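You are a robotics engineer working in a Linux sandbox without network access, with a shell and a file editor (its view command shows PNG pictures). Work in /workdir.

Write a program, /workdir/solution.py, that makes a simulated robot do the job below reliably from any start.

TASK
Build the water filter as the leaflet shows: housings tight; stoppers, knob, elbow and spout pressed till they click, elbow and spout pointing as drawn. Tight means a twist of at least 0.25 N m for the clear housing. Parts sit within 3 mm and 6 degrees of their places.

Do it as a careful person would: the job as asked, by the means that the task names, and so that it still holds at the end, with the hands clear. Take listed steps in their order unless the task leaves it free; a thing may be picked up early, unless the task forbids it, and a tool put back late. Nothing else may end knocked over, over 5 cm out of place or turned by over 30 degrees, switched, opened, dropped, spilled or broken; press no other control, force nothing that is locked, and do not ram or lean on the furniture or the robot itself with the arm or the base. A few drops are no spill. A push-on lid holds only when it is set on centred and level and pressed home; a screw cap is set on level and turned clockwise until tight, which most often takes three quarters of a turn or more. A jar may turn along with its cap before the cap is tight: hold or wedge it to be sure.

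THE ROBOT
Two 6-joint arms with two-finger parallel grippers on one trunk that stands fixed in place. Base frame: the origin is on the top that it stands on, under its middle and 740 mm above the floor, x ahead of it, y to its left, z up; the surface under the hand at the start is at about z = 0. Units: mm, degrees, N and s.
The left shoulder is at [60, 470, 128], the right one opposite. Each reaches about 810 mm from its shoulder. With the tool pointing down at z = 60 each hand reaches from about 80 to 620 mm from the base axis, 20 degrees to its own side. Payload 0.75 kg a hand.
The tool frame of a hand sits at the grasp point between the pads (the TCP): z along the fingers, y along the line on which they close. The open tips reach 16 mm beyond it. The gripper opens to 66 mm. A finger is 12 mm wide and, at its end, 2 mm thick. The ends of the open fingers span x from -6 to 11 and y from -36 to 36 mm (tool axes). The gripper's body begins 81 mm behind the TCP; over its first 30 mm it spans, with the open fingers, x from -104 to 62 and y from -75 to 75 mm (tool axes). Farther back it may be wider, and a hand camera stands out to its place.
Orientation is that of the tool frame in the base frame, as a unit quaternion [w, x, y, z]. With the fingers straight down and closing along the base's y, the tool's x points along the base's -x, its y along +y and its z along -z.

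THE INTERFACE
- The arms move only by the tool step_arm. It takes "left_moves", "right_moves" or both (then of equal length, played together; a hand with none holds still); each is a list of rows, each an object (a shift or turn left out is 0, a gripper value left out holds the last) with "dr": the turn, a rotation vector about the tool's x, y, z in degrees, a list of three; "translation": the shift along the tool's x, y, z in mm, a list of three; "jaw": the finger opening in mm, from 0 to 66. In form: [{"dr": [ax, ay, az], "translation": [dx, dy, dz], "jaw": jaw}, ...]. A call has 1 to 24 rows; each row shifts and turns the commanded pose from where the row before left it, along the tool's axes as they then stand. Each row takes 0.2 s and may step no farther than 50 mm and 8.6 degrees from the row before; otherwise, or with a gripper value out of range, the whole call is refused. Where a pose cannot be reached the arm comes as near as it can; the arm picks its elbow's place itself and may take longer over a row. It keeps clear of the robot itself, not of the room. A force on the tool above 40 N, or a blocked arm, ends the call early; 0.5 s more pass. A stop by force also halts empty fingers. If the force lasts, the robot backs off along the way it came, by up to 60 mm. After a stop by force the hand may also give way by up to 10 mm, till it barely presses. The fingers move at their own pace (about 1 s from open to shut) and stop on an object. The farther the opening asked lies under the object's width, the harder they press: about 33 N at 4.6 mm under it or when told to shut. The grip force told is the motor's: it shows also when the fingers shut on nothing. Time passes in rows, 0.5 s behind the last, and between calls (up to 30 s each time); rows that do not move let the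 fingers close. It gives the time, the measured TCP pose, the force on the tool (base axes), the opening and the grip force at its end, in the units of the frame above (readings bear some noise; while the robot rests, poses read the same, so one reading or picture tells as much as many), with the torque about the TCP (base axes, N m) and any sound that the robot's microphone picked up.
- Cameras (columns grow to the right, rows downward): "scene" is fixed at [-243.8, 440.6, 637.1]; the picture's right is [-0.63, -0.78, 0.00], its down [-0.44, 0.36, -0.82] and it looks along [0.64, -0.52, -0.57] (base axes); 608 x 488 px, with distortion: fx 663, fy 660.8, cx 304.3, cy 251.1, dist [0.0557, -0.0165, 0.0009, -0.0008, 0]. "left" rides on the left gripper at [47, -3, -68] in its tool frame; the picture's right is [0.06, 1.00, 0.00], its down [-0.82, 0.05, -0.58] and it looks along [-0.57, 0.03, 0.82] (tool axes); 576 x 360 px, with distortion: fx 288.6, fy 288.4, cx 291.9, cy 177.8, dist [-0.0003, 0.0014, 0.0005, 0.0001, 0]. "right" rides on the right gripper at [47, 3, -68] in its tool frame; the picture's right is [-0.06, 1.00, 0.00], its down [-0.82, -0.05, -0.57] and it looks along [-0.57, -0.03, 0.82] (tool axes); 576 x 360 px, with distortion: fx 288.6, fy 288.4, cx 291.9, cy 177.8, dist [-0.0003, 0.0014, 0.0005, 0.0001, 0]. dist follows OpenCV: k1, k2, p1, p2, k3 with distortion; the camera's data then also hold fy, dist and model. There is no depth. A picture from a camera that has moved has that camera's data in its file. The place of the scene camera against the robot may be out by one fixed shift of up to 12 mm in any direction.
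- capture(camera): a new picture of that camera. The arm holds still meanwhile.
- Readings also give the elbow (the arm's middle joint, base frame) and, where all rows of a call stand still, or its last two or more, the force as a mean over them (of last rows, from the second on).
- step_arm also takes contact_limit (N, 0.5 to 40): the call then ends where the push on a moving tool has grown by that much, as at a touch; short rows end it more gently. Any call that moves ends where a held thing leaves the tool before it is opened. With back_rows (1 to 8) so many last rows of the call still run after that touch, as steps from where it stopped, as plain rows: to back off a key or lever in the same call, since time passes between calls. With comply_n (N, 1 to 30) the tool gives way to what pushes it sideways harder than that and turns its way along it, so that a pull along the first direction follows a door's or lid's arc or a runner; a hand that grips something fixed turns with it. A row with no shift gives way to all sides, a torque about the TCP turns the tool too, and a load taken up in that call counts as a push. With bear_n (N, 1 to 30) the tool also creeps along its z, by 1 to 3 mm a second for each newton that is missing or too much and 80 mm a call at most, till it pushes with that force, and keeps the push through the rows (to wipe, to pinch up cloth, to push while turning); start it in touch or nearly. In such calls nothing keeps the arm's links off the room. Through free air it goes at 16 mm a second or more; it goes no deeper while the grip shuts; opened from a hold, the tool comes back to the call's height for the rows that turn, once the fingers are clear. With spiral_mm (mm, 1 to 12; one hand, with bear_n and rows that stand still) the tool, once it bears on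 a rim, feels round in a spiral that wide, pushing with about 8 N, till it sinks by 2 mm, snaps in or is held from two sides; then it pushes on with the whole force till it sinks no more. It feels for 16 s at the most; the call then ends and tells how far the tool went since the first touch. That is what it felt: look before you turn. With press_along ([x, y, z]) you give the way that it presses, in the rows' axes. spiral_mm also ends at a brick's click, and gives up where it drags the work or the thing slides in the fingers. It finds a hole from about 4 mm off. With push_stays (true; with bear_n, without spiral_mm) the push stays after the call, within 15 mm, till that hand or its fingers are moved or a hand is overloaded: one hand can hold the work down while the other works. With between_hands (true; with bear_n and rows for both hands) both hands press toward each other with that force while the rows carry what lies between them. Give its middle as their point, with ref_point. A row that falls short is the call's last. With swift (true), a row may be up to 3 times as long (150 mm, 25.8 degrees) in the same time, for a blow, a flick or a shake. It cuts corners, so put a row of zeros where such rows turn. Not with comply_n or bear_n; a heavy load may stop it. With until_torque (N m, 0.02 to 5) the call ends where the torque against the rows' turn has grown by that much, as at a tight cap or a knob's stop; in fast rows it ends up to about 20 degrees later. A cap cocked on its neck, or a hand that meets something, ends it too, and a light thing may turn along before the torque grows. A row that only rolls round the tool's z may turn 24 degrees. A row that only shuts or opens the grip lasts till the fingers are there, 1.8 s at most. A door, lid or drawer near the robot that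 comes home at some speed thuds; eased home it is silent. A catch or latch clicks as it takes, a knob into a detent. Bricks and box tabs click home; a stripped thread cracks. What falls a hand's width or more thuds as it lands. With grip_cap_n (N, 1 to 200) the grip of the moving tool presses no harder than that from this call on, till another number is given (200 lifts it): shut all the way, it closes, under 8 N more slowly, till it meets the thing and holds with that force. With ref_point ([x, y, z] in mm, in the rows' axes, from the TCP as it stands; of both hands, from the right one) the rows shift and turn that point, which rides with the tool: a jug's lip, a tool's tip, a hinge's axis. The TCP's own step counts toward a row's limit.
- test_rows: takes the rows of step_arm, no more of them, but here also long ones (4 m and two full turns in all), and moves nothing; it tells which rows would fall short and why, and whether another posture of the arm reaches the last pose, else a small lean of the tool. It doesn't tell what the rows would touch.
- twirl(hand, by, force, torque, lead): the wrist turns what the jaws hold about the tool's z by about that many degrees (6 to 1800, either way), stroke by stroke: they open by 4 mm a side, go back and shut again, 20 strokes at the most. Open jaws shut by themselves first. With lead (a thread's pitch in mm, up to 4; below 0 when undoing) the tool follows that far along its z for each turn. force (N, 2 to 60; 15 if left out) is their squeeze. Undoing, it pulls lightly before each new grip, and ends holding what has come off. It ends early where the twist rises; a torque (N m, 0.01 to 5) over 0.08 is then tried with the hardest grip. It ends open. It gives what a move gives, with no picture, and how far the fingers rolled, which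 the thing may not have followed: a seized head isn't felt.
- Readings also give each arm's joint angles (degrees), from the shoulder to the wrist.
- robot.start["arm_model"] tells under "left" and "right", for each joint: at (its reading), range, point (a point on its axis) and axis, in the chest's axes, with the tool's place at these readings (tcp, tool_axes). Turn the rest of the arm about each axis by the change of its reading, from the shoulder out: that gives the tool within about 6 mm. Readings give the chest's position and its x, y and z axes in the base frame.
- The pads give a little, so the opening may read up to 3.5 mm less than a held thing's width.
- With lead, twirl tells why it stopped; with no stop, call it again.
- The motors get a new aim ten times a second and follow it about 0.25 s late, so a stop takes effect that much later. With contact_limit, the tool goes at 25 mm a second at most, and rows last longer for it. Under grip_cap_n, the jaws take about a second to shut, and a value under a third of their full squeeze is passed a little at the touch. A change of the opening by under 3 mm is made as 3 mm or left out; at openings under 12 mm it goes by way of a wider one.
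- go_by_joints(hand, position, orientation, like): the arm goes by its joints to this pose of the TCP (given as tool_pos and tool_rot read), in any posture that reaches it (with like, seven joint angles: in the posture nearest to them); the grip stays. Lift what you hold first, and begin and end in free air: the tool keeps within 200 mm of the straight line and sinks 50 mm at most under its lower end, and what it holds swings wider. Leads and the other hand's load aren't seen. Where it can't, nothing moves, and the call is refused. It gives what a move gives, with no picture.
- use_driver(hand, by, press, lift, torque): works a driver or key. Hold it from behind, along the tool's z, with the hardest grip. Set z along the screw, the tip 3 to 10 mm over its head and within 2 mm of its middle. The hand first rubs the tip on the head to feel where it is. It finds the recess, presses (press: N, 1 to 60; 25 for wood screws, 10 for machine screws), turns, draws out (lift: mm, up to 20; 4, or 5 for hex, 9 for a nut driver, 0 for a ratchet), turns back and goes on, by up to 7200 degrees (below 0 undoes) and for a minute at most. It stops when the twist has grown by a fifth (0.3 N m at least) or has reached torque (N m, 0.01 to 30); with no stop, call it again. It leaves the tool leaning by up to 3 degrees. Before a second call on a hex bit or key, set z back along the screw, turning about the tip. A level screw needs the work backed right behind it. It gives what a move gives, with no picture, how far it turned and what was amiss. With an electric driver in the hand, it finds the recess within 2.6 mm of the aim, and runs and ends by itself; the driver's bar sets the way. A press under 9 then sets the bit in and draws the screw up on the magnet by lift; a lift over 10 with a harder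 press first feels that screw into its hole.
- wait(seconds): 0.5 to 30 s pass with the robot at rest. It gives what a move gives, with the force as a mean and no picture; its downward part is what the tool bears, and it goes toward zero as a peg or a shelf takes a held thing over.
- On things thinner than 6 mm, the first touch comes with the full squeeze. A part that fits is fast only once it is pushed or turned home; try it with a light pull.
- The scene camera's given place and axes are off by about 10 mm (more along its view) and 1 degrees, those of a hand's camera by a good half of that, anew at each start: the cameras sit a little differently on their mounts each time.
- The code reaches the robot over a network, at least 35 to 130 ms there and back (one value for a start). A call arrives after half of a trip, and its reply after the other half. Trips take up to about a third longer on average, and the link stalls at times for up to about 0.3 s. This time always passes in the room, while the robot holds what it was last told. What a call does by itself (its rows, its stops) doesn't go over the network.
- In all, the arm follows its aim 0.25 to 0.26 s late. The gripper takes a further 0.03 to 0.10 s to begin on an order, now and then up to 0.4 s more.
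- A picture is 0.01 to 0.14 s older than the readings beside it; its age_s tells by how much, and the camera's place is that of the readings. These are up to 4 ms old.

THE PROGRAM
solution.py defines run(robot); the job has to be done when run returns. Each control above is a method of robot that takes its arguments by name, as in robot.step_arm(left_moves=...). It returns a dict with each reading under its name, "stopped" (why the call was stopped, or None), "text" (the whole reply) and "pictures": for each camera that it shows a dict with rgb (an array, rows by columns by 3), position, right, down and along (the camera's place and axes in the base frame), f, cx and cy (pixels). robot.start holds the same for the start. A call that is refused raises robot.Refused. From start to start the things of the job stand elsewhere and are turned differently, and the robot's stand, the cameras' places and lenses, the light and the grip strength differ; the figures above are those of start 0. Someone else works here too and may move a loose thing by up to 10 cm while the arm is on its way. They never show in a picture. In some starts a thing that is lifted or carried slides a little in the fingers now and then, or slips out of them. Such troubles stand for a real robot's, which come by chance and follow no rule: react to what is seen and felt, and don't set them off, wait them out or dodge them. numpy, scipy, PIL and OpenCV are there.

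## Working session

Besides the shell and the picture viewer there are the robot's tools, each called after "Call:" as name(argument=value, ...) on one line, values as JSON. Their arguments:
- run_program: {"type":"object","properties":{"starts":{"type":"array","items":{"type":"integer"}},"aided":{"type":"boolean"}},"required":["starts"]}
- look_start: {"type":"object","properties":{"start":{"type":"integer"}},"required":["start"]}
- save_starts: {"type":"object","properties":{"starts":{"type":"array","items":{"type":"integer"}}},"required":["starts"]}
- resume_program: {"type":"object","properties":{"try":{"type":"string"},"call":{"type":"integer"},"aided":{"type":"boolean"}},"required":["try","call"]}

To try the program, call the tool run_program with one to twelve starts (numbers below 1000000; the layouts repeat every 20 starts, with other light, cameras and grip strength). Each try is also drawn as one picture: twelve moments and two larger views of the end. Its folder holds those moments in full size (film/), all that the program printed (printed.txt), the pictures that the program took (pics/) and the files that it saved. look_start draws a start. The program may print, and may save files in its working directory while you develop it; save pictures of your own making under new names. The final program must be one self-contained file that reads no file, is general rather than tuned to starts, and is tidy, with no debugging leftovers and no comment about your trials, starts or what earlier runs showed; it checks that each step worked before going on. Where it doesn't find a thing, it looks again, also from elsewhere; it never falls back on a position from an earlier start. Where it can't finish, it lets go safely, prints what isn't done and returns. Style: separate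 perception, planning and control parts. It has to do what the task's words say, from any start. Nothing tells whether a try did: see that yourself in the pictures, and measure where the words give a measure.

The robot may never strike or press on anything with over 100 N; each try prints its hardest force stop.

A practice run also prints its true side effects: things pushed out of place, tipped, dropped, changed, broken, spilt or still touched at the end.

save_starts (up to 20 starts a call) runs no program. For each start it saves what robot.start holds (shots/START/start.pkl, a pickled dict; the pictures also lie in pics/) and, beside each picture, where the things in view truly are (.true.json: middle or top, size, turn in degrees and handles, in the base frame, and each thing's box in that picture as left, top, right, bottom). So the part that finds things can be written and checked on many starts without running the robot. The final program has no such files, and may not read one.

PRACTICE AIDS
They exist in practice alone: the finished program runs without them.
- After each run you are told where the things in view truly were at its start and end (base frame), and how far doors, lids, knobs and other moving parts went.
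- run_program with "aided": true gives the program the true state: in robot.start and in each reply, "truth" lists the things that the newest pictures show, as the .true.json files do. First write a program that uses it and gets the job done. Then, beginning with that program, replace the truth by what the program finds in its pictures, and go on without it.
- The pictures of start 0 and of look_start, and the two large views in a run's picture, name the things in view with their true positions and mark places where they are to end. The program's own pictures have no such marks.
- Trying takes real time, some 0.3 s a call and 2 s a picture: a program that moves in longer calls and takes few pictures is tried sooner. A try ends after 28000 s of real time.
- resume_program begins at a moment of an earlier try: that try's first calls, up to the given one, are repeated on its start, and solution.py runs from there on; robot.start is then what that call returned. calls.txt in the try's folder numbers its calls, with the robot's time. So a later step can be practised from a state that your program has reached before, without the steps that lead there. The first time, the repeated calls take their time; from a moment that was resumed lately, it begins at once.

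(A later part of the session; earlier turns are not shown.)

View /workdir/view/a.jpg

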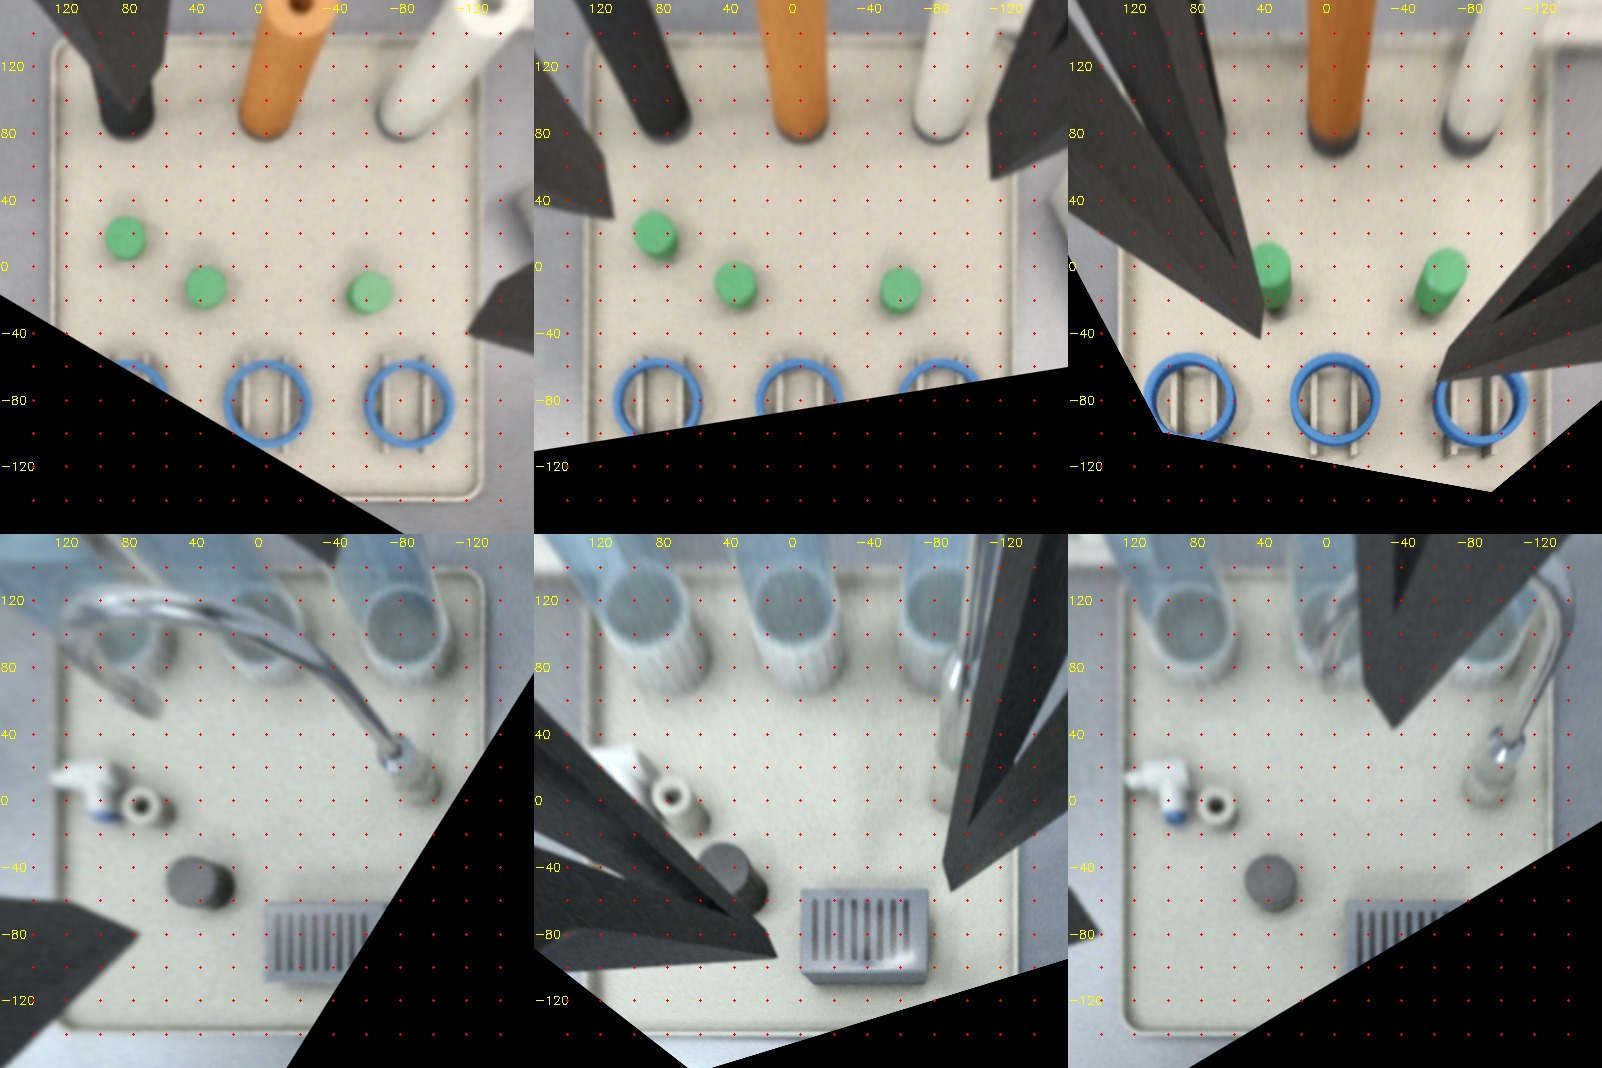

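```bash
cd /workdir && ls src dev runs && wc -l src/* dev/*.py && cat src/a_geometry.py src/b_shapes.py src/c_parts.py
```

```text
dev:
dry.py
env.py
exp.py
exp010.py
exp014.py
fitbase.py
fitfinger.py
fitfinger2.py
fitkin.py
fitkin2.py
geo.py
geo11.pkl
kin0.py
lay.py
lib0.py
mont.py
rec.py
sfm.py
short.py
show.py
stub.py
trk0.py
x0.py
x1.py

runs:
002_start1
003_start0
004_start0
005_start11
006_start11
007_start11
007_start6
008_start11
009_start11
010_start11
011_start11
012_start11
013_start11
014_start11
015_start11
016_start11

src:
a_geometry.py
b_shapes.py
c_parts.py
d_kinematics.py
e_vision.py
f_calibration.py
k_arm.py
   92 src/a_geometry.py
  166 src/b_shapes.py
   39 src/c_parts.py
  100 src/d_kinematics.py
  260 src/e_vision.py
   88 src/f_calibration.py
  107 src/k_arm.py
   18 dev/dry.py
   46 dev/env.py
   29 dev/exp.py
   14 dev/exp010.py
   19 dev/exp014.py
   29 dev/fitbase.py
   25 dev/fitfinger.py
   26 dev/fitfinger2.py
   26 dev/fitkin.py
   16 dev/fitkin2.py
   27 dev/geo.py
   25 dev/kin0.py
    8 dev/lay.py
   46 dev/lib0.py
   17 dev/mont.py
   36 dev/rec.py
   59 dev/sfm.py
    6 dev/short.py
    5 dev/show.py
    4 dev/stub.py
   98 dev/trk0.py
   63 dev/x0.py
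   29 dev/x1.py
 1523 total
import cv2
import numpy as np
from scipy.linalg import block_diag
from scipy.spatial.transform import Rotation

# =============================================================================
# Geometry. A pose is a 4 x 4 matrix; lengths are in mm and angles in degrees.
# =============================================================================

UP = np.array([0.0, 0.0, 1.0])


def shift(x=0.0, y=0.0, z=0.0):
    pose = np.eye(4)
    pose[:3, 3] = x, y, z
    return pose


def turn(x=0.0, y=0.0, z=0.0):
    """The pose that turns by the rotation vector (x, y, z)."""
    pose = np.eye(4)
    pose[:3, :3] = cv2.Rodrigues(np.radians([x, y, z]))[0]
    return pose


def turn_of(pose):
    return Rotation.from_matrix(pose[:3, :3]).as_rotvec(degrees=True)


def from_vector(vector):
    """The pose for three shifts followed by three turns."""
    pose = turn(*vector[3:6])
    pose[:3, 3] = vector[:3]
    return pose


def to_vector(pose):
    return np.r_[pose[:3, 3], turn_of(pose)]


def inverse(pose):
    result = np.eye(4)
    result[:3, :3] = pose[:3, :3].T
    result[:3, 3] = -pose[:3, :3].T @ pose[:3, 3]
    return result


def apply(pose, points):
    return np.asarray(points, float) @ pose[:3, :3].T + pose[:3, 3]


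def length(vectors):
    return np.linalg.norm(vectors, axis=-1)


def unit(vectors):
    vectors = np.asarray(vectors, float)
    return vectors / np.maximum(length(vectors), 1e-12)[..., None]


def wrap(angle):
    return (angle + 180.0) % 360.0 - 180.0


def heading(vector):
    return float(np.degrees(np.arctan2(vector[1], vector[0])))


def angle_between(a, b):
    return float(np.degrees(np.arccos(np.clip(unit(a) @ unit(b), -1.0, 1.0))))


def blend(start, end, share):
    """The pose that lies this share of the straight way from start to end."""
    pose = start @ turn(*(share * turn_of(inverse(start) @ end)))
    pose[:3, 3] = start[:3, 3] + share * (end[:3, 3] - start[:3, 3])
    return pose


def from_axes(x, y, z, origin):
    pose = np.eye(4)
    u, _, vt = np.linalg.svd(np.column_stack([x, y, z]))
    pose[:3, :3] = u @ vt
    pose[:3, 3] = origin
    return pose


def carry_motion(pose):
    """The matrix that carries a small motion (three shifts, three turns) out of this pose's frame."""
    matrix = np.kron(np.eye(2), pose[:3, :3])
    matrix[:3, 3:] = np.radians(np.cross(pose[:3, 3], pose[:3, :3].T).T)
    return matrix


# =============================================================================
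# Shapes: solids, the outlines that they show to an eye, and what they hide.
# =============================================================================

class Cylinder:
    """A cylinder from end a to end b. It may show its rims ("a", "b") and its sides ("s").

    With a bore it is a tube; "A" and "B" are then the bore's rims. Only a tube that
    is open can be seen through. A soft rim "b" is rounded and shows only against the background.
    """

    def __init__(self, a, b, radius, shows="abs", bore=0.0, is_open=False, soft=0.0, hides=True):
        self.a, self.b = np.array(a, float), np.array(b, float)
        self.radius, self.bore, self.shows = radius, bore, shows
        self.is_open, self.soft, self.hides = is_open, soft, hides
        self.height = length(self.b - self.a)
        self.axis = (self.b - self.a) / self.height
        self.u = unit(np.cross(self.axis, np.eye(3)[np.argmin(np.abs(self.axis))]))
        self.v = np.cross(self.axis, self.u)

    def _circle(self, middle, radius, spacing):
        angles = np.linspace(0, 2 * np.pi, max(12, int(2 * np.pi * radius / spacing)), endpoint=False)
        cos, sin = np.cos(angles)[:, None], np.sin(angles)[:, None]
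        return middle + radius * (cos * self.u + sin * self.v), cos * self.v - sin * self.u

    def outline(self, eye, spacing):
        rims = {"a": (self.a, self.radius), "b": (self.b, self.radius),
                "A": (self.a, self.bore), "B": (self.b, self.bore)}
        pieces = []
        for name in filter(rims.get, self.shows):
            points, tangents = self._circle(*rims[name], spacing)
            if name == "b" and self.soft:
                points, tangents = rounded(points, tangents, unit(points - self.b), self.axis, self.soft, eye)
            pieces.append((points, tangents))
        across = eye - self.a - ((eye - self.a) @ self.axis) * self.axis
        if "s" in self.shows and length(across) > 1.05 * self.radius:
            cos = self.radius / length(across)
            count = max(1, int(self.height / spacing))
            along = self.a + np.outer((np.arange(count) + 0.5) / count, self.b - self.a)
            for sign in (-1, 1):
                out = cos * unit(across) + sign * np.sqrt(1 - cos ** 2) * np.cross(self.axis, unit(across))
                pieces.append((along + self.radius * out, np.tile(self.axis, (count, 1))))
        return pieces

    def _within(self, radius, start, rays):
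        """The stretch of each ray that lies within this radius of the axis."""
        flat_start = start - (start @ self.axis) * self.axis
        flat = rays - np.outer(rays @ self.axis, self.axis)
        a, b = (flat * flat).sum(1) + 1e-12, flat @ flat_start
        root = np.sqrt(np.maximum(b * b - a * (flat_start @ flat_start - radius ** 2), 0.0))
        return (-b - root) / a, (-b + root) / a

    def blocks(self, eye, points, grow):
        start, rays = eye - self.a, points - eye
        rise = rays @ self.axis + 1e-12
        ends = (np.array([[-grow], [self.height + grow]]) - start @ self.axis) / rise
        near, far = self._within(self.radius + grow, start, rays)
        near = np.maximum(np.maximum(near, ends.min(0)), 0.0)
        far = np.minimum(np.minimum(far, ends.max(0)), 1.0)
        blocked = far > near
        if self.is_open:
            hole_near, hole_far = self._within(self.bore - grow, start, rays)
            blocked &= (near < hole_near) | (far > hole_far)
        return blocked

    def distance(self, points):
        along = (points - self.a) @ self.axis
        radial = length(points - self.a - along[..., None] * self.axis) - self.radius
        beyond = np.abs(along - self.height / 2) - self.height / 2
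        outside = np.hypot(np.maximum(radial, 0), np.maximum(beyond, 0))
        return outside + np.minimum(np.maximum(radial, beyond), 0)


class Box:
    """A box between two corners. It may show its top ("t"), foot ("f") and upright ("u") edges."""

    def __init__(self, low, high, shows="tfu", soft=0.0, hides=True):
        self.low, self.high = np.array(low, float), np.array(high, float)
        self.shows, self.soft, self.hides = shows, soft, hides

    def outline(self, eye, spacing):
        (x0, y0, z0), (x1, y1, z1) = self.low, self.high
        corners = [(x0, y0), (x1, y0), (x1, y1), (x0, y1)]
        faces = np.array([(0, -1, 0), (1, 0, 0), (0, 1, 0), (-1, 0, 0)], float)
        pieces = []
        for k, (here, there) in enumerate(zip(corners, corners[1:] + corners[:1])):
            edges = {"t": ((*here, z1), (*there, z1), UP), "f": ((*here, z0), (*there, z0), -UP),
                     "u": ((*here, z0), (*here, z1), faces[k - 1])}
            for start, end, other_face in map(edges.get, self.shows):
                piece = straight_piece(start, end, spacing)
                pieces.append(rounded(*piece, faces[k], other_face, self.soft, eye) if self.soft else piece)
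        return pieces

    def blocks(self, eye, points, grow):
        rays = points - eye + 1e-12
        first, second = (self.low - grow - eye) / rays, (self.high + grow - eye) / rays
        near, far = np.minimum(first, second).max(1), np.maximum(first, second).min(1)
        return np.minimum(far, 1.0) > np.maximum(near, 0.0)

    def distance(self, points):
        beyond = np.maximum(self.low - points, points - self.high)
        return length(np.maximum(beyond, 0)) + np.minimum(beyond.max(-1), 0)


class Pipe:
    """A bent pipe along a line of close points. It shows its sides."""

    soft = 0.0
    hides = True

    def __init__(self, line, radius):
        self.line, self.radius = np.array(line, float), radius
        self.tangents = unit(np.gradient(self.line, axis=0))
        self.way = np.r_[0, np.cumsum(length(np.diff(self.line, axis=0)))]

    def outline(self, eye, spacing):
        stops = np.arange(spacing / 2, self.way[-1], spacing)
        points, tangents = (np.column_stack([np.interp(stops, self.way, column) for column in rows.T])
                            for rows in (self.line, self.tangents))
        sight = unit(points - eye)
        clear = np.abs((sight * tangents).sum(1)) < 0.9
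        out = self.radius * unit(np.cross(tangents, sight))
        return [((points + sign * out)[clear], tangents[clear]) for sign in (-1, 1)]

    def blocks(self, eye, points, grow):
        reach, line = length(points - eye), self.line - eye
        along = unit(points - eye) @ line.T
        nearest = np.clip(along, 0, reach[:, None])
        return ((line * line).sum(1) - 2 * along * nearest + nearest ** 2).min(1) < (self.radius + grow) ** 2

    def distance(self, points):
        return length(points[..., None, :] - self.line[::2]).min(-1) - self.radius


def straight_piece(start, end, spacing):
    start, end = np.array(start, float), np.array(end, float)
    count = max(1, int(length(end - start) / spacing))
    return (start + np.outer((np.arange(count) + 0.5) / count, end - start),
            np.tile(unit(end - start), (count, 1)))


def rounded(points, tangents, face, other_face, radius, eye):
    """The silhouette of an edge between two faces that is rounded by this radius."""
    core = points - radius * (face + other_face)
    out = unit(np.cross(tangents, core - eye))
    out *= np.sign((out * (face + other_face)).sum(1))[:, None]
    on_edge = ((out * face).sum(1) > -0.03) & ((out * other_face).sum(1) > -0.03)
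    return (core + radius * out)[on_edge], tangents[on_edge]


def hidden_by(solids, eye, points, grow):
    hidden = np.zeros(len(points), bool)
    for solid in solids:
        if solid.hides:
            hidden |= solid.blocks(eye, points, grow - 0.3 * solid.soft)
    return hidden


def outline_of(solids, eye, spacing):
    """Points and tangents of the edges of these solids that the eye can see."""
    pieces = [piece for solid in solids for piece in solid.outline(eye, spacing)]
    points, tangents = (np.vstack(column) for column in zip(*pieces))
    seen = ~hidden_by(solids, eye, points, -0.15)
    return points[seen], tangents[seen]


# =============================================================================
# The kit: shapes of the parts, each about its own foot, and their seats on the base.
# =============================================================================

def post(x, y, low, high, radius, shows="abs", **options):
    return Cylinder((x, y, low), (x, y, high), radius, shows, **options)


TRAY_TOP = 4.0
DECK = 32.0
NECK_TOP = 48.0
NECKS = [(-95.0, 35.0), (0.0, 35.0), (95.0, 35.0)]
INLET, VALVE, FRAME, OUTLET = [(x, -44.0) for x in (-118.0, -52.0, 30.0, 118.0)]

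BASE_SOLIDS = ([Box((-150, -75, 2), (150, 75, DECK), "tu", soft=3.0)]
               + [post(*neck, DECK, NECK_TOP, 21, soft=1.9) for neck in NECKS]
               + [post(*neck, NECK_TOP, 65, 5, "bs", soft=2.5) for neck in NECKS]
               + [post(*INLET, DECK, 44.5, 11, "absB", bore=5), post(*VALVE, DECK, 36.3, 12.1),
                  post(*VALVE, 36.3, 47, 3.5, ""), post(*OUTLET, DECK, 50.5, 13, "bB", bore=6.6)])

SPOUT_LINE = ([(0.0, 0.0, z) for z in np.arange(44.0, 104.0, 3.0)]
              + [(44 - 44 * np.cos(a), 0.0, 104 + 44 * np.sin(a)) for a in np.linspace(0, np.pi, 47)]
              + [(88.0, 0.0, 101.0), (88.0, 0.0, 98.0)])

SOLIDS = {
    "base": BASE_SOLIDS,
    "ring": [post(0, 0, 0.4, 4.6, 26, "absAB", bore=21.5, is_open=True)],
    "cartridge": [post(0, 0, 0, 5, 16.9, "as"), post(0, 0, 5, 89.4, 16.3, "absB", bore=5.4)],
    "stopper": [post(0, 0, 0, 8, 4.8, "as"), post(0, 0, 8, 17.9, 11.9, "abs", soft=1.0)],
    "housing": [post(0, 0, 0, 14, 25.9, "as"), post(0, 0, 14, 116.5, 24.2, "as"),
                post(0, 0, 116.5, 120.3, 25.7), post(0, 0, 120.3, 136, 17.8)],
    "knob": [post(0, 0, 0, 16, 14.7, "as"), post(0, 0, 16, 18, 15, "b", soft=0.7)],
    "catcher": [Box((-35.2, -23.2, 0), (35.2, 23.2, 20.2), soft=2.0)],
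    "elbow": [post(0, 0, 0, 13, 4.5, "as"), post(0, 0, 13, 36, 9, soft=1.5),
              Cylinder((0, 0, 26.5), (22, 0, 26.5), 7.5, "bs"), Cylinder((22, 0, 26.5), (26, 0, 26.5), 6.3)],
    "spout": [post(0, 0, 0, 17, 6, "as"), post(0, 0, 17, 42.3, 10), Pipe(SPOUT_LINE, 4.5), post(88, 0, 87, 97, 5.5, "s")],
}
```

```bash
cd /workdir && cat src/d_kinematics.py src/k_arm.py
```

```text
# =============================================================================
# Kinematics: where a hand truly is for given joint readings, and the reverse.
# =============================================================================

JOINT_AXES = (2, 1, 1, 2, 1, 2)
JOINT_SHIFTS = np.array([(0, 0, 0), (0, 0, 0), (60, 0, 300), (0, 0, 200), (0, 0, 100), (0, 0, 199.7)])
REAL_JOINTS = [0, 1, 3, 4, 5, 6]


def chain(root, joints):
    """The poses of the six links (the last is the tool) for one or many rows of joint angles."""
    joints = np.radians(joints)
    poses = []
    for k, axis in enumerate(JOINT_AXES):
        link = np.tile(shift(*JOINT_SHIFTS[k]), joints.shape[:-1] + (1, 1))
        i, j = (axis + 1) % 3, (axis + 2) % 3
        link[..., i, i] = link[..., j, j] = np.cos(joints[..., k])
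        link[..., j, i] = np.sin(joints[..., k])
        link[..., i, j] = -link[..., j, i]
        poses.append((poses[-1] if poses else root) @ link)
    return poses


def solve_chain(root, tools):
    """Joint angles (elbow up, wrist bent down) for tool poses; not a number where out of reach."""
    tools = inverse(root) @ tools
    upper, fore, hand = length(JOINT_SHIFTS[2]), JOINT_SHIFTS[3:5, 2].sum(), JOINT_SHIFTS[5, 2]
    crank = np.arctan2(JOINT_SHIFTS[2, 0], JOINT_SHIFTS[2, 2])
    wrist = tools[..., :3, 3] - hand * tools[..., :3, 2]
    span = length(wrist)
    span = np.where((span < upper + fore) & (span > 50), span, np.nan)
    waist = np.arctan2(wrist[..., 1], wrist[..., 0])
    shoulder = (np.arctan2(length(wrist[..., :2]), wrist[..., 2]) - crank
                - np.arccos((upper ** 2 + span ** 2 - fore ** 2) / (2 * upper * span)))
    elbow = np.pi + crank - np.arccos((upper ** 2 + fore ** 2 - span ** 2) / (2 * upper * fore))
    zero = np.zeros_like(waist)
    forearm = chain(np.eye(4), np.degrees(np.stack([waist, shoulder, elbow, zero, zero, zero], -1)))[2]
    rest = np.swapaxes(forearm[..., :3, :3], -1, -2) @ tools[..., :3, :3]
    return np.degrees(np.stack([waist, shoulder, elbow, np.arctan2(rest[..., 1, 2], rest[..., 0, 2]),
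                                np.arccos(np.clip(rest[..., 2, 2], -1, 1)),
                                np.arctan2(rest[..., 2, 1], -rest[..., 2, 0])], -1))


class ArmModel:
    """One arm with its hand camera. Root, joint offsets and camera mount are found by calibration."""

    def __init__(self, side, start):
        data = start["arm_model"][side]
        sense = np.sign(data["axis"][0][2])
        self.side = side
        self.signs = np.array([sense, 1, 1, sense, 1, sense])
        self.limits = np.sort(np.array(data["range"])[REAL_JOINTS] * self.signs[:, None], axis=1)
        self.nominal_root = shift(*np.round(np.add(start["chest position"], data["point"][1])))
        self.nominal_mount = inverse(self.read_tool(start)) @ given_camera_pose(start["pictures"][side])
        self.set_errors(np.zeros(18))

    def set_errors(self, errors):
        self.errors = errors
        self.root = self.nominal_root @ from_vector(errors[:6])
        self.offsets = errors[6:12]
        self.mount = self.nominal_mount @ from_vector(errors[12:])

    def read_tool(self, reply):
        pose = shift(*reply[self.side + "_tool_pos"])
        pose[:3, :3] = Rotation.from_quat(np.roll(reply[self.side + "_tool_rot"], -1)).as_matrix()
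        return pose

    def read_joints(self, reply):
        """The joint readings, made finer by the reading of the tool's pose."""
        joints = np.array(reply[self.side + "_joint angles"])[REAL_JOINTS] * self.signs
        links = chain(self.nominal_root, joints)
        weights = np.repeat([1 / 0.15, 1 / 0.05], 3)
        slope = joint_motions(links, links[-1]) * weights[:, None]
        miss = to_vector(inverse(links[-1]) @ self.read_tool(reply)) * weights
        return joints + np.linalg.solve(slope.T @ slope + np.eye(6) / 0.035 ** 2, slope.T @ miss)

    def links(self, joints):
        return chain(self.root, joints + self.offsets)

    def tool(self, joints):
        return self.links(joints)[-1]

    def nominal_tool(self, joints):
        """The tool's pose as the robot reads it and is told it."""
        return chain(self.nominal_root, joints)[-1]

    def joints_for(self, tools):
        return solve_chain(self.root, tools) - self.offsets


def joint_motions(links, frame):
    """Columns: the small motion, in this frame, that one degree of each joint gives the hand."""
    return np.column_stack([carry_motion(inverse(frame) @ link)[:, 3 + axis]
                            for link, axis in zip(links, JOINT_AXES)])


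def given_camera_pose(picture):
    return from_axes(picture["right"], picture["down"], picture["along"], picture["position"])


# =============================================================================
# Control, part one: moving one soft arm to true poses.
# =============================================================================

JOINT_PLAY = np.array([0.08, 0.65, 0.25, 0.08, 0.08, 0.1])
JOINT_STIFFNESS = np.radians([150.0, 350.0, 250.0, 40.0, 55.0, 12.0])
JAW_OPEN = 66.0


class Arm:
    """Sends rows to one arm, keeps track of what it was told and closes the loop on its readings."""

    def __init__(self, robot, side):
        self.robot, self.side = robot, side
        self.model = ArmModel(side, robot.start)
        self.load = None
        self.sounds = []
        self.read(robot.start)
        self._forget_command()

    def read(self, reply):
        self.reply = reply
        self.joints = self.model.read_joints(reply)
        self.jaw = float(reply[self.side + "_gripper_width"])
        self.force = np.array(reply[self.side + "_contact_force"], float)
        self.moment = np.array(reply[self.side + "_moment"], float)
        self.sounds += [line for line in reply["text"].splitlines() if line.startswith("heard")]

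    def _forget_command(self):
        self.command = self.model.nominal_tool(self.joints)
        self.goal, self.sag, self.leaning = self.joints.copy(), np.zeros(6), np.zeros(6)

    @property
    def aim(self):
        return solve_chain(self.model.nominal_root, self.command)

    @property
    def tool(self):
        return self.model.tool(self.joints)

    def look(self):
        picture = self.robot.capture(camera=self.side)["pictures"][self.side]
        return View(picture, self.model, self.joints, self.jaw, self.load)

    def send(self, rows, **options):
        """Plays rows; tells whether all of them ran."""
        for first in range(0, len(rows), 24):
            self.read(self.robot.step_arm(**{self.side + "_moves": rows[first:first + 24]}, **options))
            if self.reply["stopped"]:
                self._forget_command()
                return False
        return True

    def drive(self, aims, step, least=1):
        """Leads the command through these joint angles. The robot takes rows to a tenth."""
        rows = []
        for here, there in zip([self.aim, *aims], aims):
            probe = self.model.nominal_tool(np.linspace(here, there, 7))
            moves = np.array([to_vector(inverse(a) @ b) for a, b in zip(probe, probe[1:])])
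            count = 6 * max(length(moves[:, :3]).max() / step, length(moves[:, 3:]).max() / min(7.8, step))
            for pose in self.model.nominal_tool(np.linspace(here, there, max(least, int(np.ceil(count))) + 1)[1:]):
                move = np.round(to_vector(inverse(self.command) @ pose), 1)
                self.command = self.command @ from_vector(move)
                rows.append({"translation": move[:3].tolist(), "dr": move[3:].tolist()})
        return self.send(rows)

    def follow(self, path, step=35.0, learn=0.6):
        """Goes through joint angles, leading each joint by its sag and play, and learns the sag."""
        aims, last = [], self.joints
        for goal in path:
            self.leaning = np.clip(self.leaning + (goal - last) / 0.12, -1, 1)
            aims.append(goal + self.sag + JOINT_PLAY * self.leaning)
            self.goal = last = goal
        done = self.drive(aims, step)
        self.sag += learn * np.clip(self.goal - self.joints, -1.5, 1.5)
        return done

    def glide(self, pose, step=15.0, learn=0.6):
        """Goes to a true pose in a straight line."""
        start = self.model.tool(self.goal)
        move = to_vector(inverse(start) @ pose)
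        count = max(1, int(np.ceil(max(length(move[:3]) / (0.9 * step), length(move[3:]) / 6.5))))
        poses = np.array([blend(start, pose, (k + 1) / count) for k in range(count)])
        return self.follow(self.model.joints_for(poses), step, learn)

    def bear(self, pose, force, point=(0, 0, 0)):
        """Holds a pose while this point of the tool frame pushes with a force, given in base axes."""
        self.goal = self.model.joints_for(pose)
        levers = np.degrees(joint_motions(self.model.links(self.goal), shift(*apply(pose, point)))[:3]) / 1000
        strain = levers.T @ force / JOINT_STIFFNESS
        self.leaning = np.clip(self.leaning + strain / 0.2, -1, 1)
        return self.drive([self.goal + self.sag + JOINT_PLAY * self.leaning + strain], 4.0, 2)

    def settle(self, pose, point=(0, 0, 0), sideways=0.6, upward=1.5, tries=6):
        """Corrects until this point of the tool frame rests where the pose puts it."""
        for _ in range(tries):
            miss = apply(pose, point) - apply(self.tool, point)
            if length(miss[:2]) < sideways and abs(miss[2]) < upward and length(turn_of(inverse(pose) @ self.tool)) < 1:
                return True
            if not self.glide(pose):
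                break
        return False

    def set_jaw(self, opening, force=None):
        self.send([{"jaw": float(opening)}], **({} if force is None else {"grip_cap_n": force}))
```

```bash
cd /workdir && cat src/e_vision.py src/f_calibration.py
```

```text
# =============================================================================
# Perception, part one: pictures, and fitting a known shape to their edges.
# =============================================================================

# Lines of one finger in the tool frame; y counts outward from the pad.
FINGER_EDGES = [((8.47, 2.18, 15.0), (13.6, 13.2, -10.2)), ((6.5, -0.05, 15.8), (-0.8, -0.1, 15.6)),
                ((-2.1, 0.05, 14.0), (-21.7, 5.57, -40.0))]
FINGER_HULLS = [[(8.3, 1.8, 15.8), (7.5, 0, 15.8), (-1.6, 0, 15.6), (-36, 9.6, -79), (-36, 60, -79), (22.5, 32.3, -54)],
                [(27, 10, -45), (27, 30, -45), (27, 42, -54), (-20, 42, -70), (-20, 12, -70)]]


class View:
    """One picture of a hand camera, with the arm's readings and what the hand held."""

    def __init__(self, picture, model, joints, jaw, load=None):
        self.model, self.joints, self.jaw, self.load = model, joints, jaw, load
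        self.focal = np.array([picture["f"], picture.get("fy", picture["f"])])
        self.middle = np.array([picture["cx"], picture["cy"]])
        self.distortion = np.array(picture.get("dist", np.zeros(5)), float)
        self.image = cv2.GaussianBlur(np.asarray(picture["rgb"], np.float32), (0, 0), 0.7)
        self.image *= 180.0 / max(np.percentile(self.image[::4, ::4], 92), 90.0)
        self.slope_x = cv2.Scharr(self.image, -1, 1, 0) / 32
        self.slope_y = cv2.Scharr(self.image, -1, 0, 1) / 32
        self.refresh()

    def refresh(self):
        """Takes over the arm's present calibration."""
        self.tool = self.model.tool(self.joints)
        self.pose = self.tool @ self.model.mount
        self.inside = np.pad(np.ones(np.subtract(self.image.shape[:2], 6), np.float32), 3)
        self.free = self.inside * (cv2.dilate(self._finger_mask() | self._load_mask(), np.ones((9, 9))) == 0)
        self._fields = {}

    def _finger_mask(self):
        mask = np.zeros(self.image.shape[:2], np.uint8)
        for hull in FINGER_HULLS:
            for side in (-1, 1):
                corners = self.project(apply(inverse(self.model.mount), finger_points(hull, self.jaw, side)))
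                cv2.fillConvexPoly(mask, cv2.convexHull(corners.astype(np.int32)), 1)
        return mask

    def _load_mask(self):
        rows, columns = self.image.shape[:2]
        if self.load is None:
            return np.zeros((rows, columns), np.uint8)
        solids, in_tool = self.load
        camera = inverse(in_tool) @ self.model.mount
        grid = np.stack(np.meshgrid(np.arange(1.5, columns, 4), np.arange(1.5, rows, 4)), -1)
        far = apply(camera, 500 * self.rays(grid.reshape(-1, 2)))
        mask = hidden_by(solids, camera[:3, 3], far, 0.5).reshape(grid.shape[:2]).astype(np.uint8)
        return cv2.resize(mask, (columns, rows), interpolation=cv2.INTER_NEAREST)

    def project(self, points):
        """Pixels of points that are given in the camera's frame."""
        flat = points[..., :2] / np.maximum(points[..., 2:], 1.0)
        x, y = flat[..., 0], flat[..., 1]
        square = np.minimum(x * x + y * y, 2.0)
        k1, k2, p1, p2 = self.distortion[:4]
        gain = 1 + k1 * square + k2 * square ** 2 + 2 * (p1 * y + p2 * x)
        return np.stack([x * gain + p2 * square, y * gain + p1 * square], -1) * self.focal + self.middle

    def pixels(self, points):
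        return self.project(apply(inverse(self.pose), points))

    def rays(self, pixels):
        return unit(np.column_stack([(pixels - self.middle) / self.focal, np.ones(len(pixels))]))

    def edge_field(self, blur, whole):
        """Edge directions as doubled-angle vectors of capped strength, smeared by blur pixels."""
        if (blur, whole) not in self._fields:
            x, y = self.slope_x, self.slope_y
            field = np.dstack([(x * x - y * y).sum(2), 2 * (x * y).sum(2)])
            size = length(field) + 1e-6
            field *= (np.clip((np.sqrt(size) - 2.5) / 9, 0, 1) * (self.inside if whole else self.free) / size)[..., None]
            self._fields[blur, whole] = cv2.GaussianBlur(field, (0, 0), blur) * max(1.0, blur / 1.6)
        return self._fields[blur, whole]

    def find_edges(self, pixels, normals, reach, whole):
        """For each pixel the offset along its normal to the likeliest edge, and that edge's weight."""
        offsets = np.arange(-reach - 1, reach + 1.01, 0.5)
        grid = pixels[:, None] + offsets[None, :, None] * normals[:, None]
        x, y = sample(self.slope_x, grid), sample(self.slope_y, grid)
        across = length(x * normals[:, None, :1] + y * normals[:, None, 1:])
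        along = length(y * normals[:, None, :1] - x * normals[:, None, 1:])
        peaks = ((across >= np.roll(across, 1, 1)) & (across > np.roll(across, -1, 1)) & (across > 1.8 * along)
                 & (sample(self.inside if whole else self.free, grid) > 0.99))
        merit = (peaks * np.sqrt(across) * np.exp(-0.5 * (offsets / reach) ** 2))[:, 1:-1]
        rows, best = np.arange(len(pixels)), merit.argmax(1) + 1
        before, peak, after = (across[rows, best + k] for k in (-1, 0, 1))
        weights = np.clip((peak - 3) / 14, 0, 1) * (merit.max(1) > 0)
        fine = 0.25 * (before - after) / np.minimum(before - 2 * peak + after, -1e-6)
        return np.where(weights > 0, offsets[best] + fine, 0.0), weights


def finger_points(points, jaw, side):
    return (np.array(points, float) + (0, jaw / 2, 0)) * (1, side, 1)


def sample(image, pixels):
    """The image's values at an array of pixels; zero outside it."""
    grid = pixels.astype(np.float32)
    values = cv2.remap(image, grid if grid.ndim == 3 else grid[None], None, cv2.INTER_LINEAR, borderValue=0)
    return values if grid.ndim == 3 else values[0]


class Contour:
    """The edges that a shape at some pose should show in one view, and how they move with the pose."""

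    def __init__(self, view, points, tangents, in_camera):
        self.view = view
        self.pixels = view.project(apply(in_camera, points))
        ahead = unit(view.project(apply(in_camera, points + 0.05 * tangents)) - self.pixels)
        self.normals = np.column_stack([-ahead[:, 1], ahead[:, 0]])
        moves = [np.broadcast_to(axis, points.shape) for axis in np.eye(3)]
        moves += [np.radians(np.cross(axis, points)) for axis in np.eye(3)]
        moved = view.project(apply(in_camera, points + 0.01 * np.array(moves)))
        self.motion = np.moveaxis(moved - self.pixels, 0, -1) / 0.01
        self.slope = np.einsum("ni,nik->nk", self.normals, self.motion)

    def match(self, moves, blur, whole):
        """The summed agreement with the picture's edges after each of many small moves."""
        pixels = self.pixels + (moves @ self.motion.reshape(-1, 6).T).reshape(len(moves), -1, 2)
        x, y = self.normals.T
        values = sample(self.view.edge_field(blur, whole), pixels)
        return values.reshape(len(moves), -1) @ np.column_stack([x * x - y * y, 2 * x * y]).ravel()


class Fit:
    """A fitted pose, the share of its edges that the pictures bear out, and the evidence for it."""

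    def __init__(self, pose, score=0.0, count=0, information=None, pull=None):
        self.pose, self.score, self.count = pose, score, count
        self.information, self.pull = information, pull


class Fitter:
    """Finds the pose of one shape in some views. Blockers are (solids, pose) pairs that may hide it."""

    def __init__(self, views, solids, blockers=(), in_hand=False):
        self.views, self.solids, self.blockers, self.in_hand = views, solids, blockers, in_hand

    def contours(self, pose, pixel_step):
        found = []
        for view in self.views:
            in_camera = inverse(view.pose) @ pose
            eye = inverse(in_camera)[:3, 3]
            distance = max(60.0, min(solid.distance(eye) for solid in self.solids))
            points, tangents = outline_of(self.solids, eye, distance * pixel_step / view.focal[0])
            seen = self._visible(view, apply(pose, points)) if len(points) else []
            if np.sum(seen) >= 6:
                found.append(Contour(view, points[seen], tangents[seen], in_camera))
        return found

    def _visible(self, view, points):
        local = apply(inverse(view.pose), points)
        pixels = view.project(local)
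        seen = sample(view.free, pixels) > 0.99
        if self.in_hand:
            between = np.abs(apply(inverse(view.tool), points)[:, 1]) < view.jaw / 2 - 0.5
            seen |= between & (sample(view.inside, pixels) > 0.99)
        seen &= local[:, 2] > 15
        for solids, pose in self.blockers:
            if seen.any():
                back = inverse(pose)
                seen[seen] = ~hidden_by(solids, apply(back, view.pose[:3, 3]), apply(back, points[seen]), 0.3)
        return seen

    def fit(self, guess, covariance, tries=3):
        """The best fit near a guess; the covariance is that of the guess, in its own frame."""
        starts = self._starts(guess, covariance, tries)
        fits = [self.refine(guess @ from_vector(move), guess, covariance, reach) for move, reach in starts]

        def merit(fit):
            move = to_vector(inverse(guess) @ fit.pose)
            return fit.score * fit.count / (fit.count + 10) - 0.004 * move @ np.linalg.solve(covariance, move)

        return max(fits, key=merit, default=Fit(guess))

    def _starts(self, guess, covariance, tries):
        """Promising moves away from the guess, by a random search that narrows down."""
        contours = self.contours(guess, 7.0)
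        if not contours:
            return []
        motion = np.vstack([contour.motion.reshape(-1, 6) for contour in contours])
        metric = 2 * motion.T @ motion / len(motion)
        doubt = np.sqrt(np.trace(metric @ covariance))
        random, root = np.random.default_rng(0), np.linalg.cholesky(covariance)
        moves = random.normal(size=(int(np.clip(100 * doubt, 300, 5000)), 6)) @ root.T
        moves[0] = 0
        blurs = [4.0, 4.0, 2.0, 2.0] if doubt > 12 else [2.0, 2.0, 1.2]
        for level, blur in enumerate(blurs):
            if level:
                nudges = random.normal(size=(len(moves), 120, 6)) @ root.T * 0.45 ** level
                nudges[:, 0] = 0
                moves = (moves[:, None] + nudges).reshape(-1, 6)
            merit = sum(contour.match(moves, blur, self.in_hand) for contour in contours)
            moves = distinct_best(moves, merit, metric, 1.5 * blur, 3 * tries)
        return [(move, min(3 + 0.2 * doubt, 10)) for move in moves[:tries]]

    def refine(self, pose, guess, covariance, reach=3.0):
        """Draws the contour onto the nearest edges, by robust least squares."""
        stiffness = np.linalg.inv(covariance)
        for reach in np.geomspace(reach, 1.8, 5 if reach > 4.5 else 3):
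            contours = self.contours(pose, 3.0)
            if not contours:
                return Fit(guess)
            edges = [c.view.find_edges(c.pixels, c.normals, round(2 * reach) / 2, self.in_hand) for c in contours]
            offsets, strengths = (np.concatenate(column) for column in zip(*edges))
            slope = np.vstack([contour.slope for contour in contours])
            home, move = to_vector(inverse(pose) @ guess), np.zeros(6)
            for _ in range(4):
                weights = strengths / (1 + ((offsets - slope @ move) / (0.3 * reach)) ** 2) ** 1.5
                information, pull = slope.T @ (weights[:, None] * slope), slope.T @ (weights * offsets)
                move = np.linalg.solve(information + stiffness, pull + stiffness @ home)
            pose = pose @ from_vector(move)
        borne_out = np.minimum(strengths * 5, 1) * np.exp(-0.5 * ((offsets - slope @ move) / 0.9) ** 2)
        return Fit(pose, float(borne_out.mean()), len(offsets), information, pull - information @ move)


def distinct_best(moves, merit, metric, gap, count):
    """The best few moves that lie at least gap pixels from one another."""
    moves, chosen = moves[np.argsort(-merit)], []
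    while len(moves) and len(chosen) < count:
        chosen.append(moves[0])
        apart = moves - moves[0]
        moves = moves[((apart @ metric) * apart).sum(1) > gap ** 2]
    return np.array(chosen)


def spread_about(frame, pose, spreads):
    """The covariance, in the pose's frame, of independent spreads along and about another frame's axes."""
    carry = carry_motion(inverse(pose) @ frame)
    return carry @ np.diag(np.square(spreads)) @ carry.T


class FingerLines:
    """The sharp edges of both fingers, as a shape that a Fitter can place."""

    hides = False

    def __init__(self, jaw):
        self.edges = [finger_points(edge, jaw, side) for edge in FINGER_EDGES for side in (-1, 1)]

    def outline(self, eye, spacing):
        return [straight_piece(start, end, spacing * length(end - start) / 25) for start, end in self.edges]

    def distance(self, point):
        return length(point)


class FingerFitter(Fitter):
    """Finds the fingers, and with them the tool frame, in one view."""

    def __init__(self, view):
        super().__init__([view], [FingerLines(view.jaw)], in_hand=True)

    def _visible(self, view, points):
        return sample(view.inside, view.pixels(points)) > 0.99


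# =============================================================================
# Perception, part two: calibrating both arms on the things that they see.
# =============================================================================

ARM_SPREADS = np.r_[[6, 6, 4, 1, 1, 1], [2.5, 1.5, 1.5, 4, 3, 2], [4, 3.5, 8, 0.4, 0.4, 0.4]]
READING_SPREADS = np.array([0.3, 0.3, 0.4, 0.08, 0.08, 0.08])
FINGER_SPREADS = np.array([0.15, 0.1, 0.3, 0.3, 0.3, 0.1])
FINGERTIP_SPREAD = 9.0


class Calibration:
    """Least squares over the arms' errors and the poses of resting things, from all sightings of them."""

    def __init__(self, models):
        self.models = models
        self.values = np.zeros(18 * len(models))
        self.stiffness = np.diag(1 / np.tile(ARM_SPREADS, len(models)) ** 2)
        self.homes, self.columns, self.sightings = {}, {}, []
        for model in models:
            typical = model.joints_for(shift(*(model.root[:3, 3] * (1, 0.3, 1) + (280, 0, 0))) @ turn(y=180))
            slope = self._camera_slope(model, typical, model.tool(typical))[:3]
            slope[:, self._arm_columns(model)][:, 12:] = 0
            self.stiffness += slope.T @ slope / FINGERTIP_SPREAD ** 2
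        self.covariance = np.linalg.inv(self.stiffness)

    def _arm_columns(self, model):
        first = 18 * self.models.index(model)
        return slice(first, first + 18)

    def _camera_slope(self, model, joints, frame):
        """How the camera moves, in this frame, with each unknown."""
        links = model.links(joints)
        slope = np.zeros((6, len(self.values)))
        slope[:, self._arm_columns(model)] = np.hstack([
            carry_motion(inverse(frame) @ model.root), joint_motions(links, frame),
            carry_motion(inverse(frame) @ links[-1] @ model.mount)])
        return slope

    def add_thing(self, thing, covariance):
        self.homes[thing] = thing.pose
        self.columns[thing] = slice(len(self.values), len(self.values) + 6)
        self.values = np.r_[self.values, np.zeros(6)]
        self.stiffness = block_diag(self.stiffness, np.linalg.inv(covariance))
        self.covariance = block_diag(self.covariance, covariance)

    def _expect(self, model, joints, thing):
        """The pose of a thing (None: the fingers) in the camera, its slope by the unknowns, and its noise."""
        tool = model.tool(joints)
        pose = tool if thing is None else thing.pose
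        slope = -self._camera_slope(model, joints, pose)
        if thing is None:
            slope[:, self._arm_columns(model)][:, :12] = 0
        else:
            slope[:, self.columns[thing]] = np.eye(6)
        noise = spread_about(tool, pose, FINGER_SPREADS if thing is None else READING_SPREADS)
        return inverse(tool @ model.mount) @ pose, slope, noise

    def doubt(self, view, thing):
        """The covariance of where the thing will show in this view."""
        _, slope, noise = self._expect(view.model, view.joints, thing)
        return slope @ self.covariance @ slope.T + noise

    def add_sighting(self, view, thing, fit):
        values, axes = np.linalg.eigh(fit.information + 1e-9 * np.eye(6))
        root = np.sqrt(np.maximum(values, 1e-9))[:, None] * axes.T
        self.sightings.append((view.model, view.joints, thing, inverse(view.pose) @ fit.pose, root,
                               np.linalg.solve(root.T, fit.pull)))

    def solve(self, rounds=3):
        for number in range(rounds):
            matrix, pull = self.stiffness.copy(), -self.stiffness @ self.values
            for model, joints, thing, seen, root, target in self.sightings:
                expected, slope, noise = self._expect(model, joints, thing)
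                miss = target - root @ to_vector(inverse(seen) @ expected)
                weight = np.linalg.inv(np.eye(6) + root @ noise @ root.T)
                if number:
                    weight /= 1 + miss @ weight @ miss / 16
                slope = root @ slope
                matrix += slope.T @ weight @ slope
                pull += slope.T @ weight @ miss
            self.covariance = np.linalg.inv(matrix)
            self.values = self.values + self.covariance @ pull
            for model in self.models:
                model.set_errors(self.values[self._arm_columns(model)])
            for thing, columns in self.columns.items():
                thing.pose = self.homes[thing] @ from_vector(self.values[columns])
```

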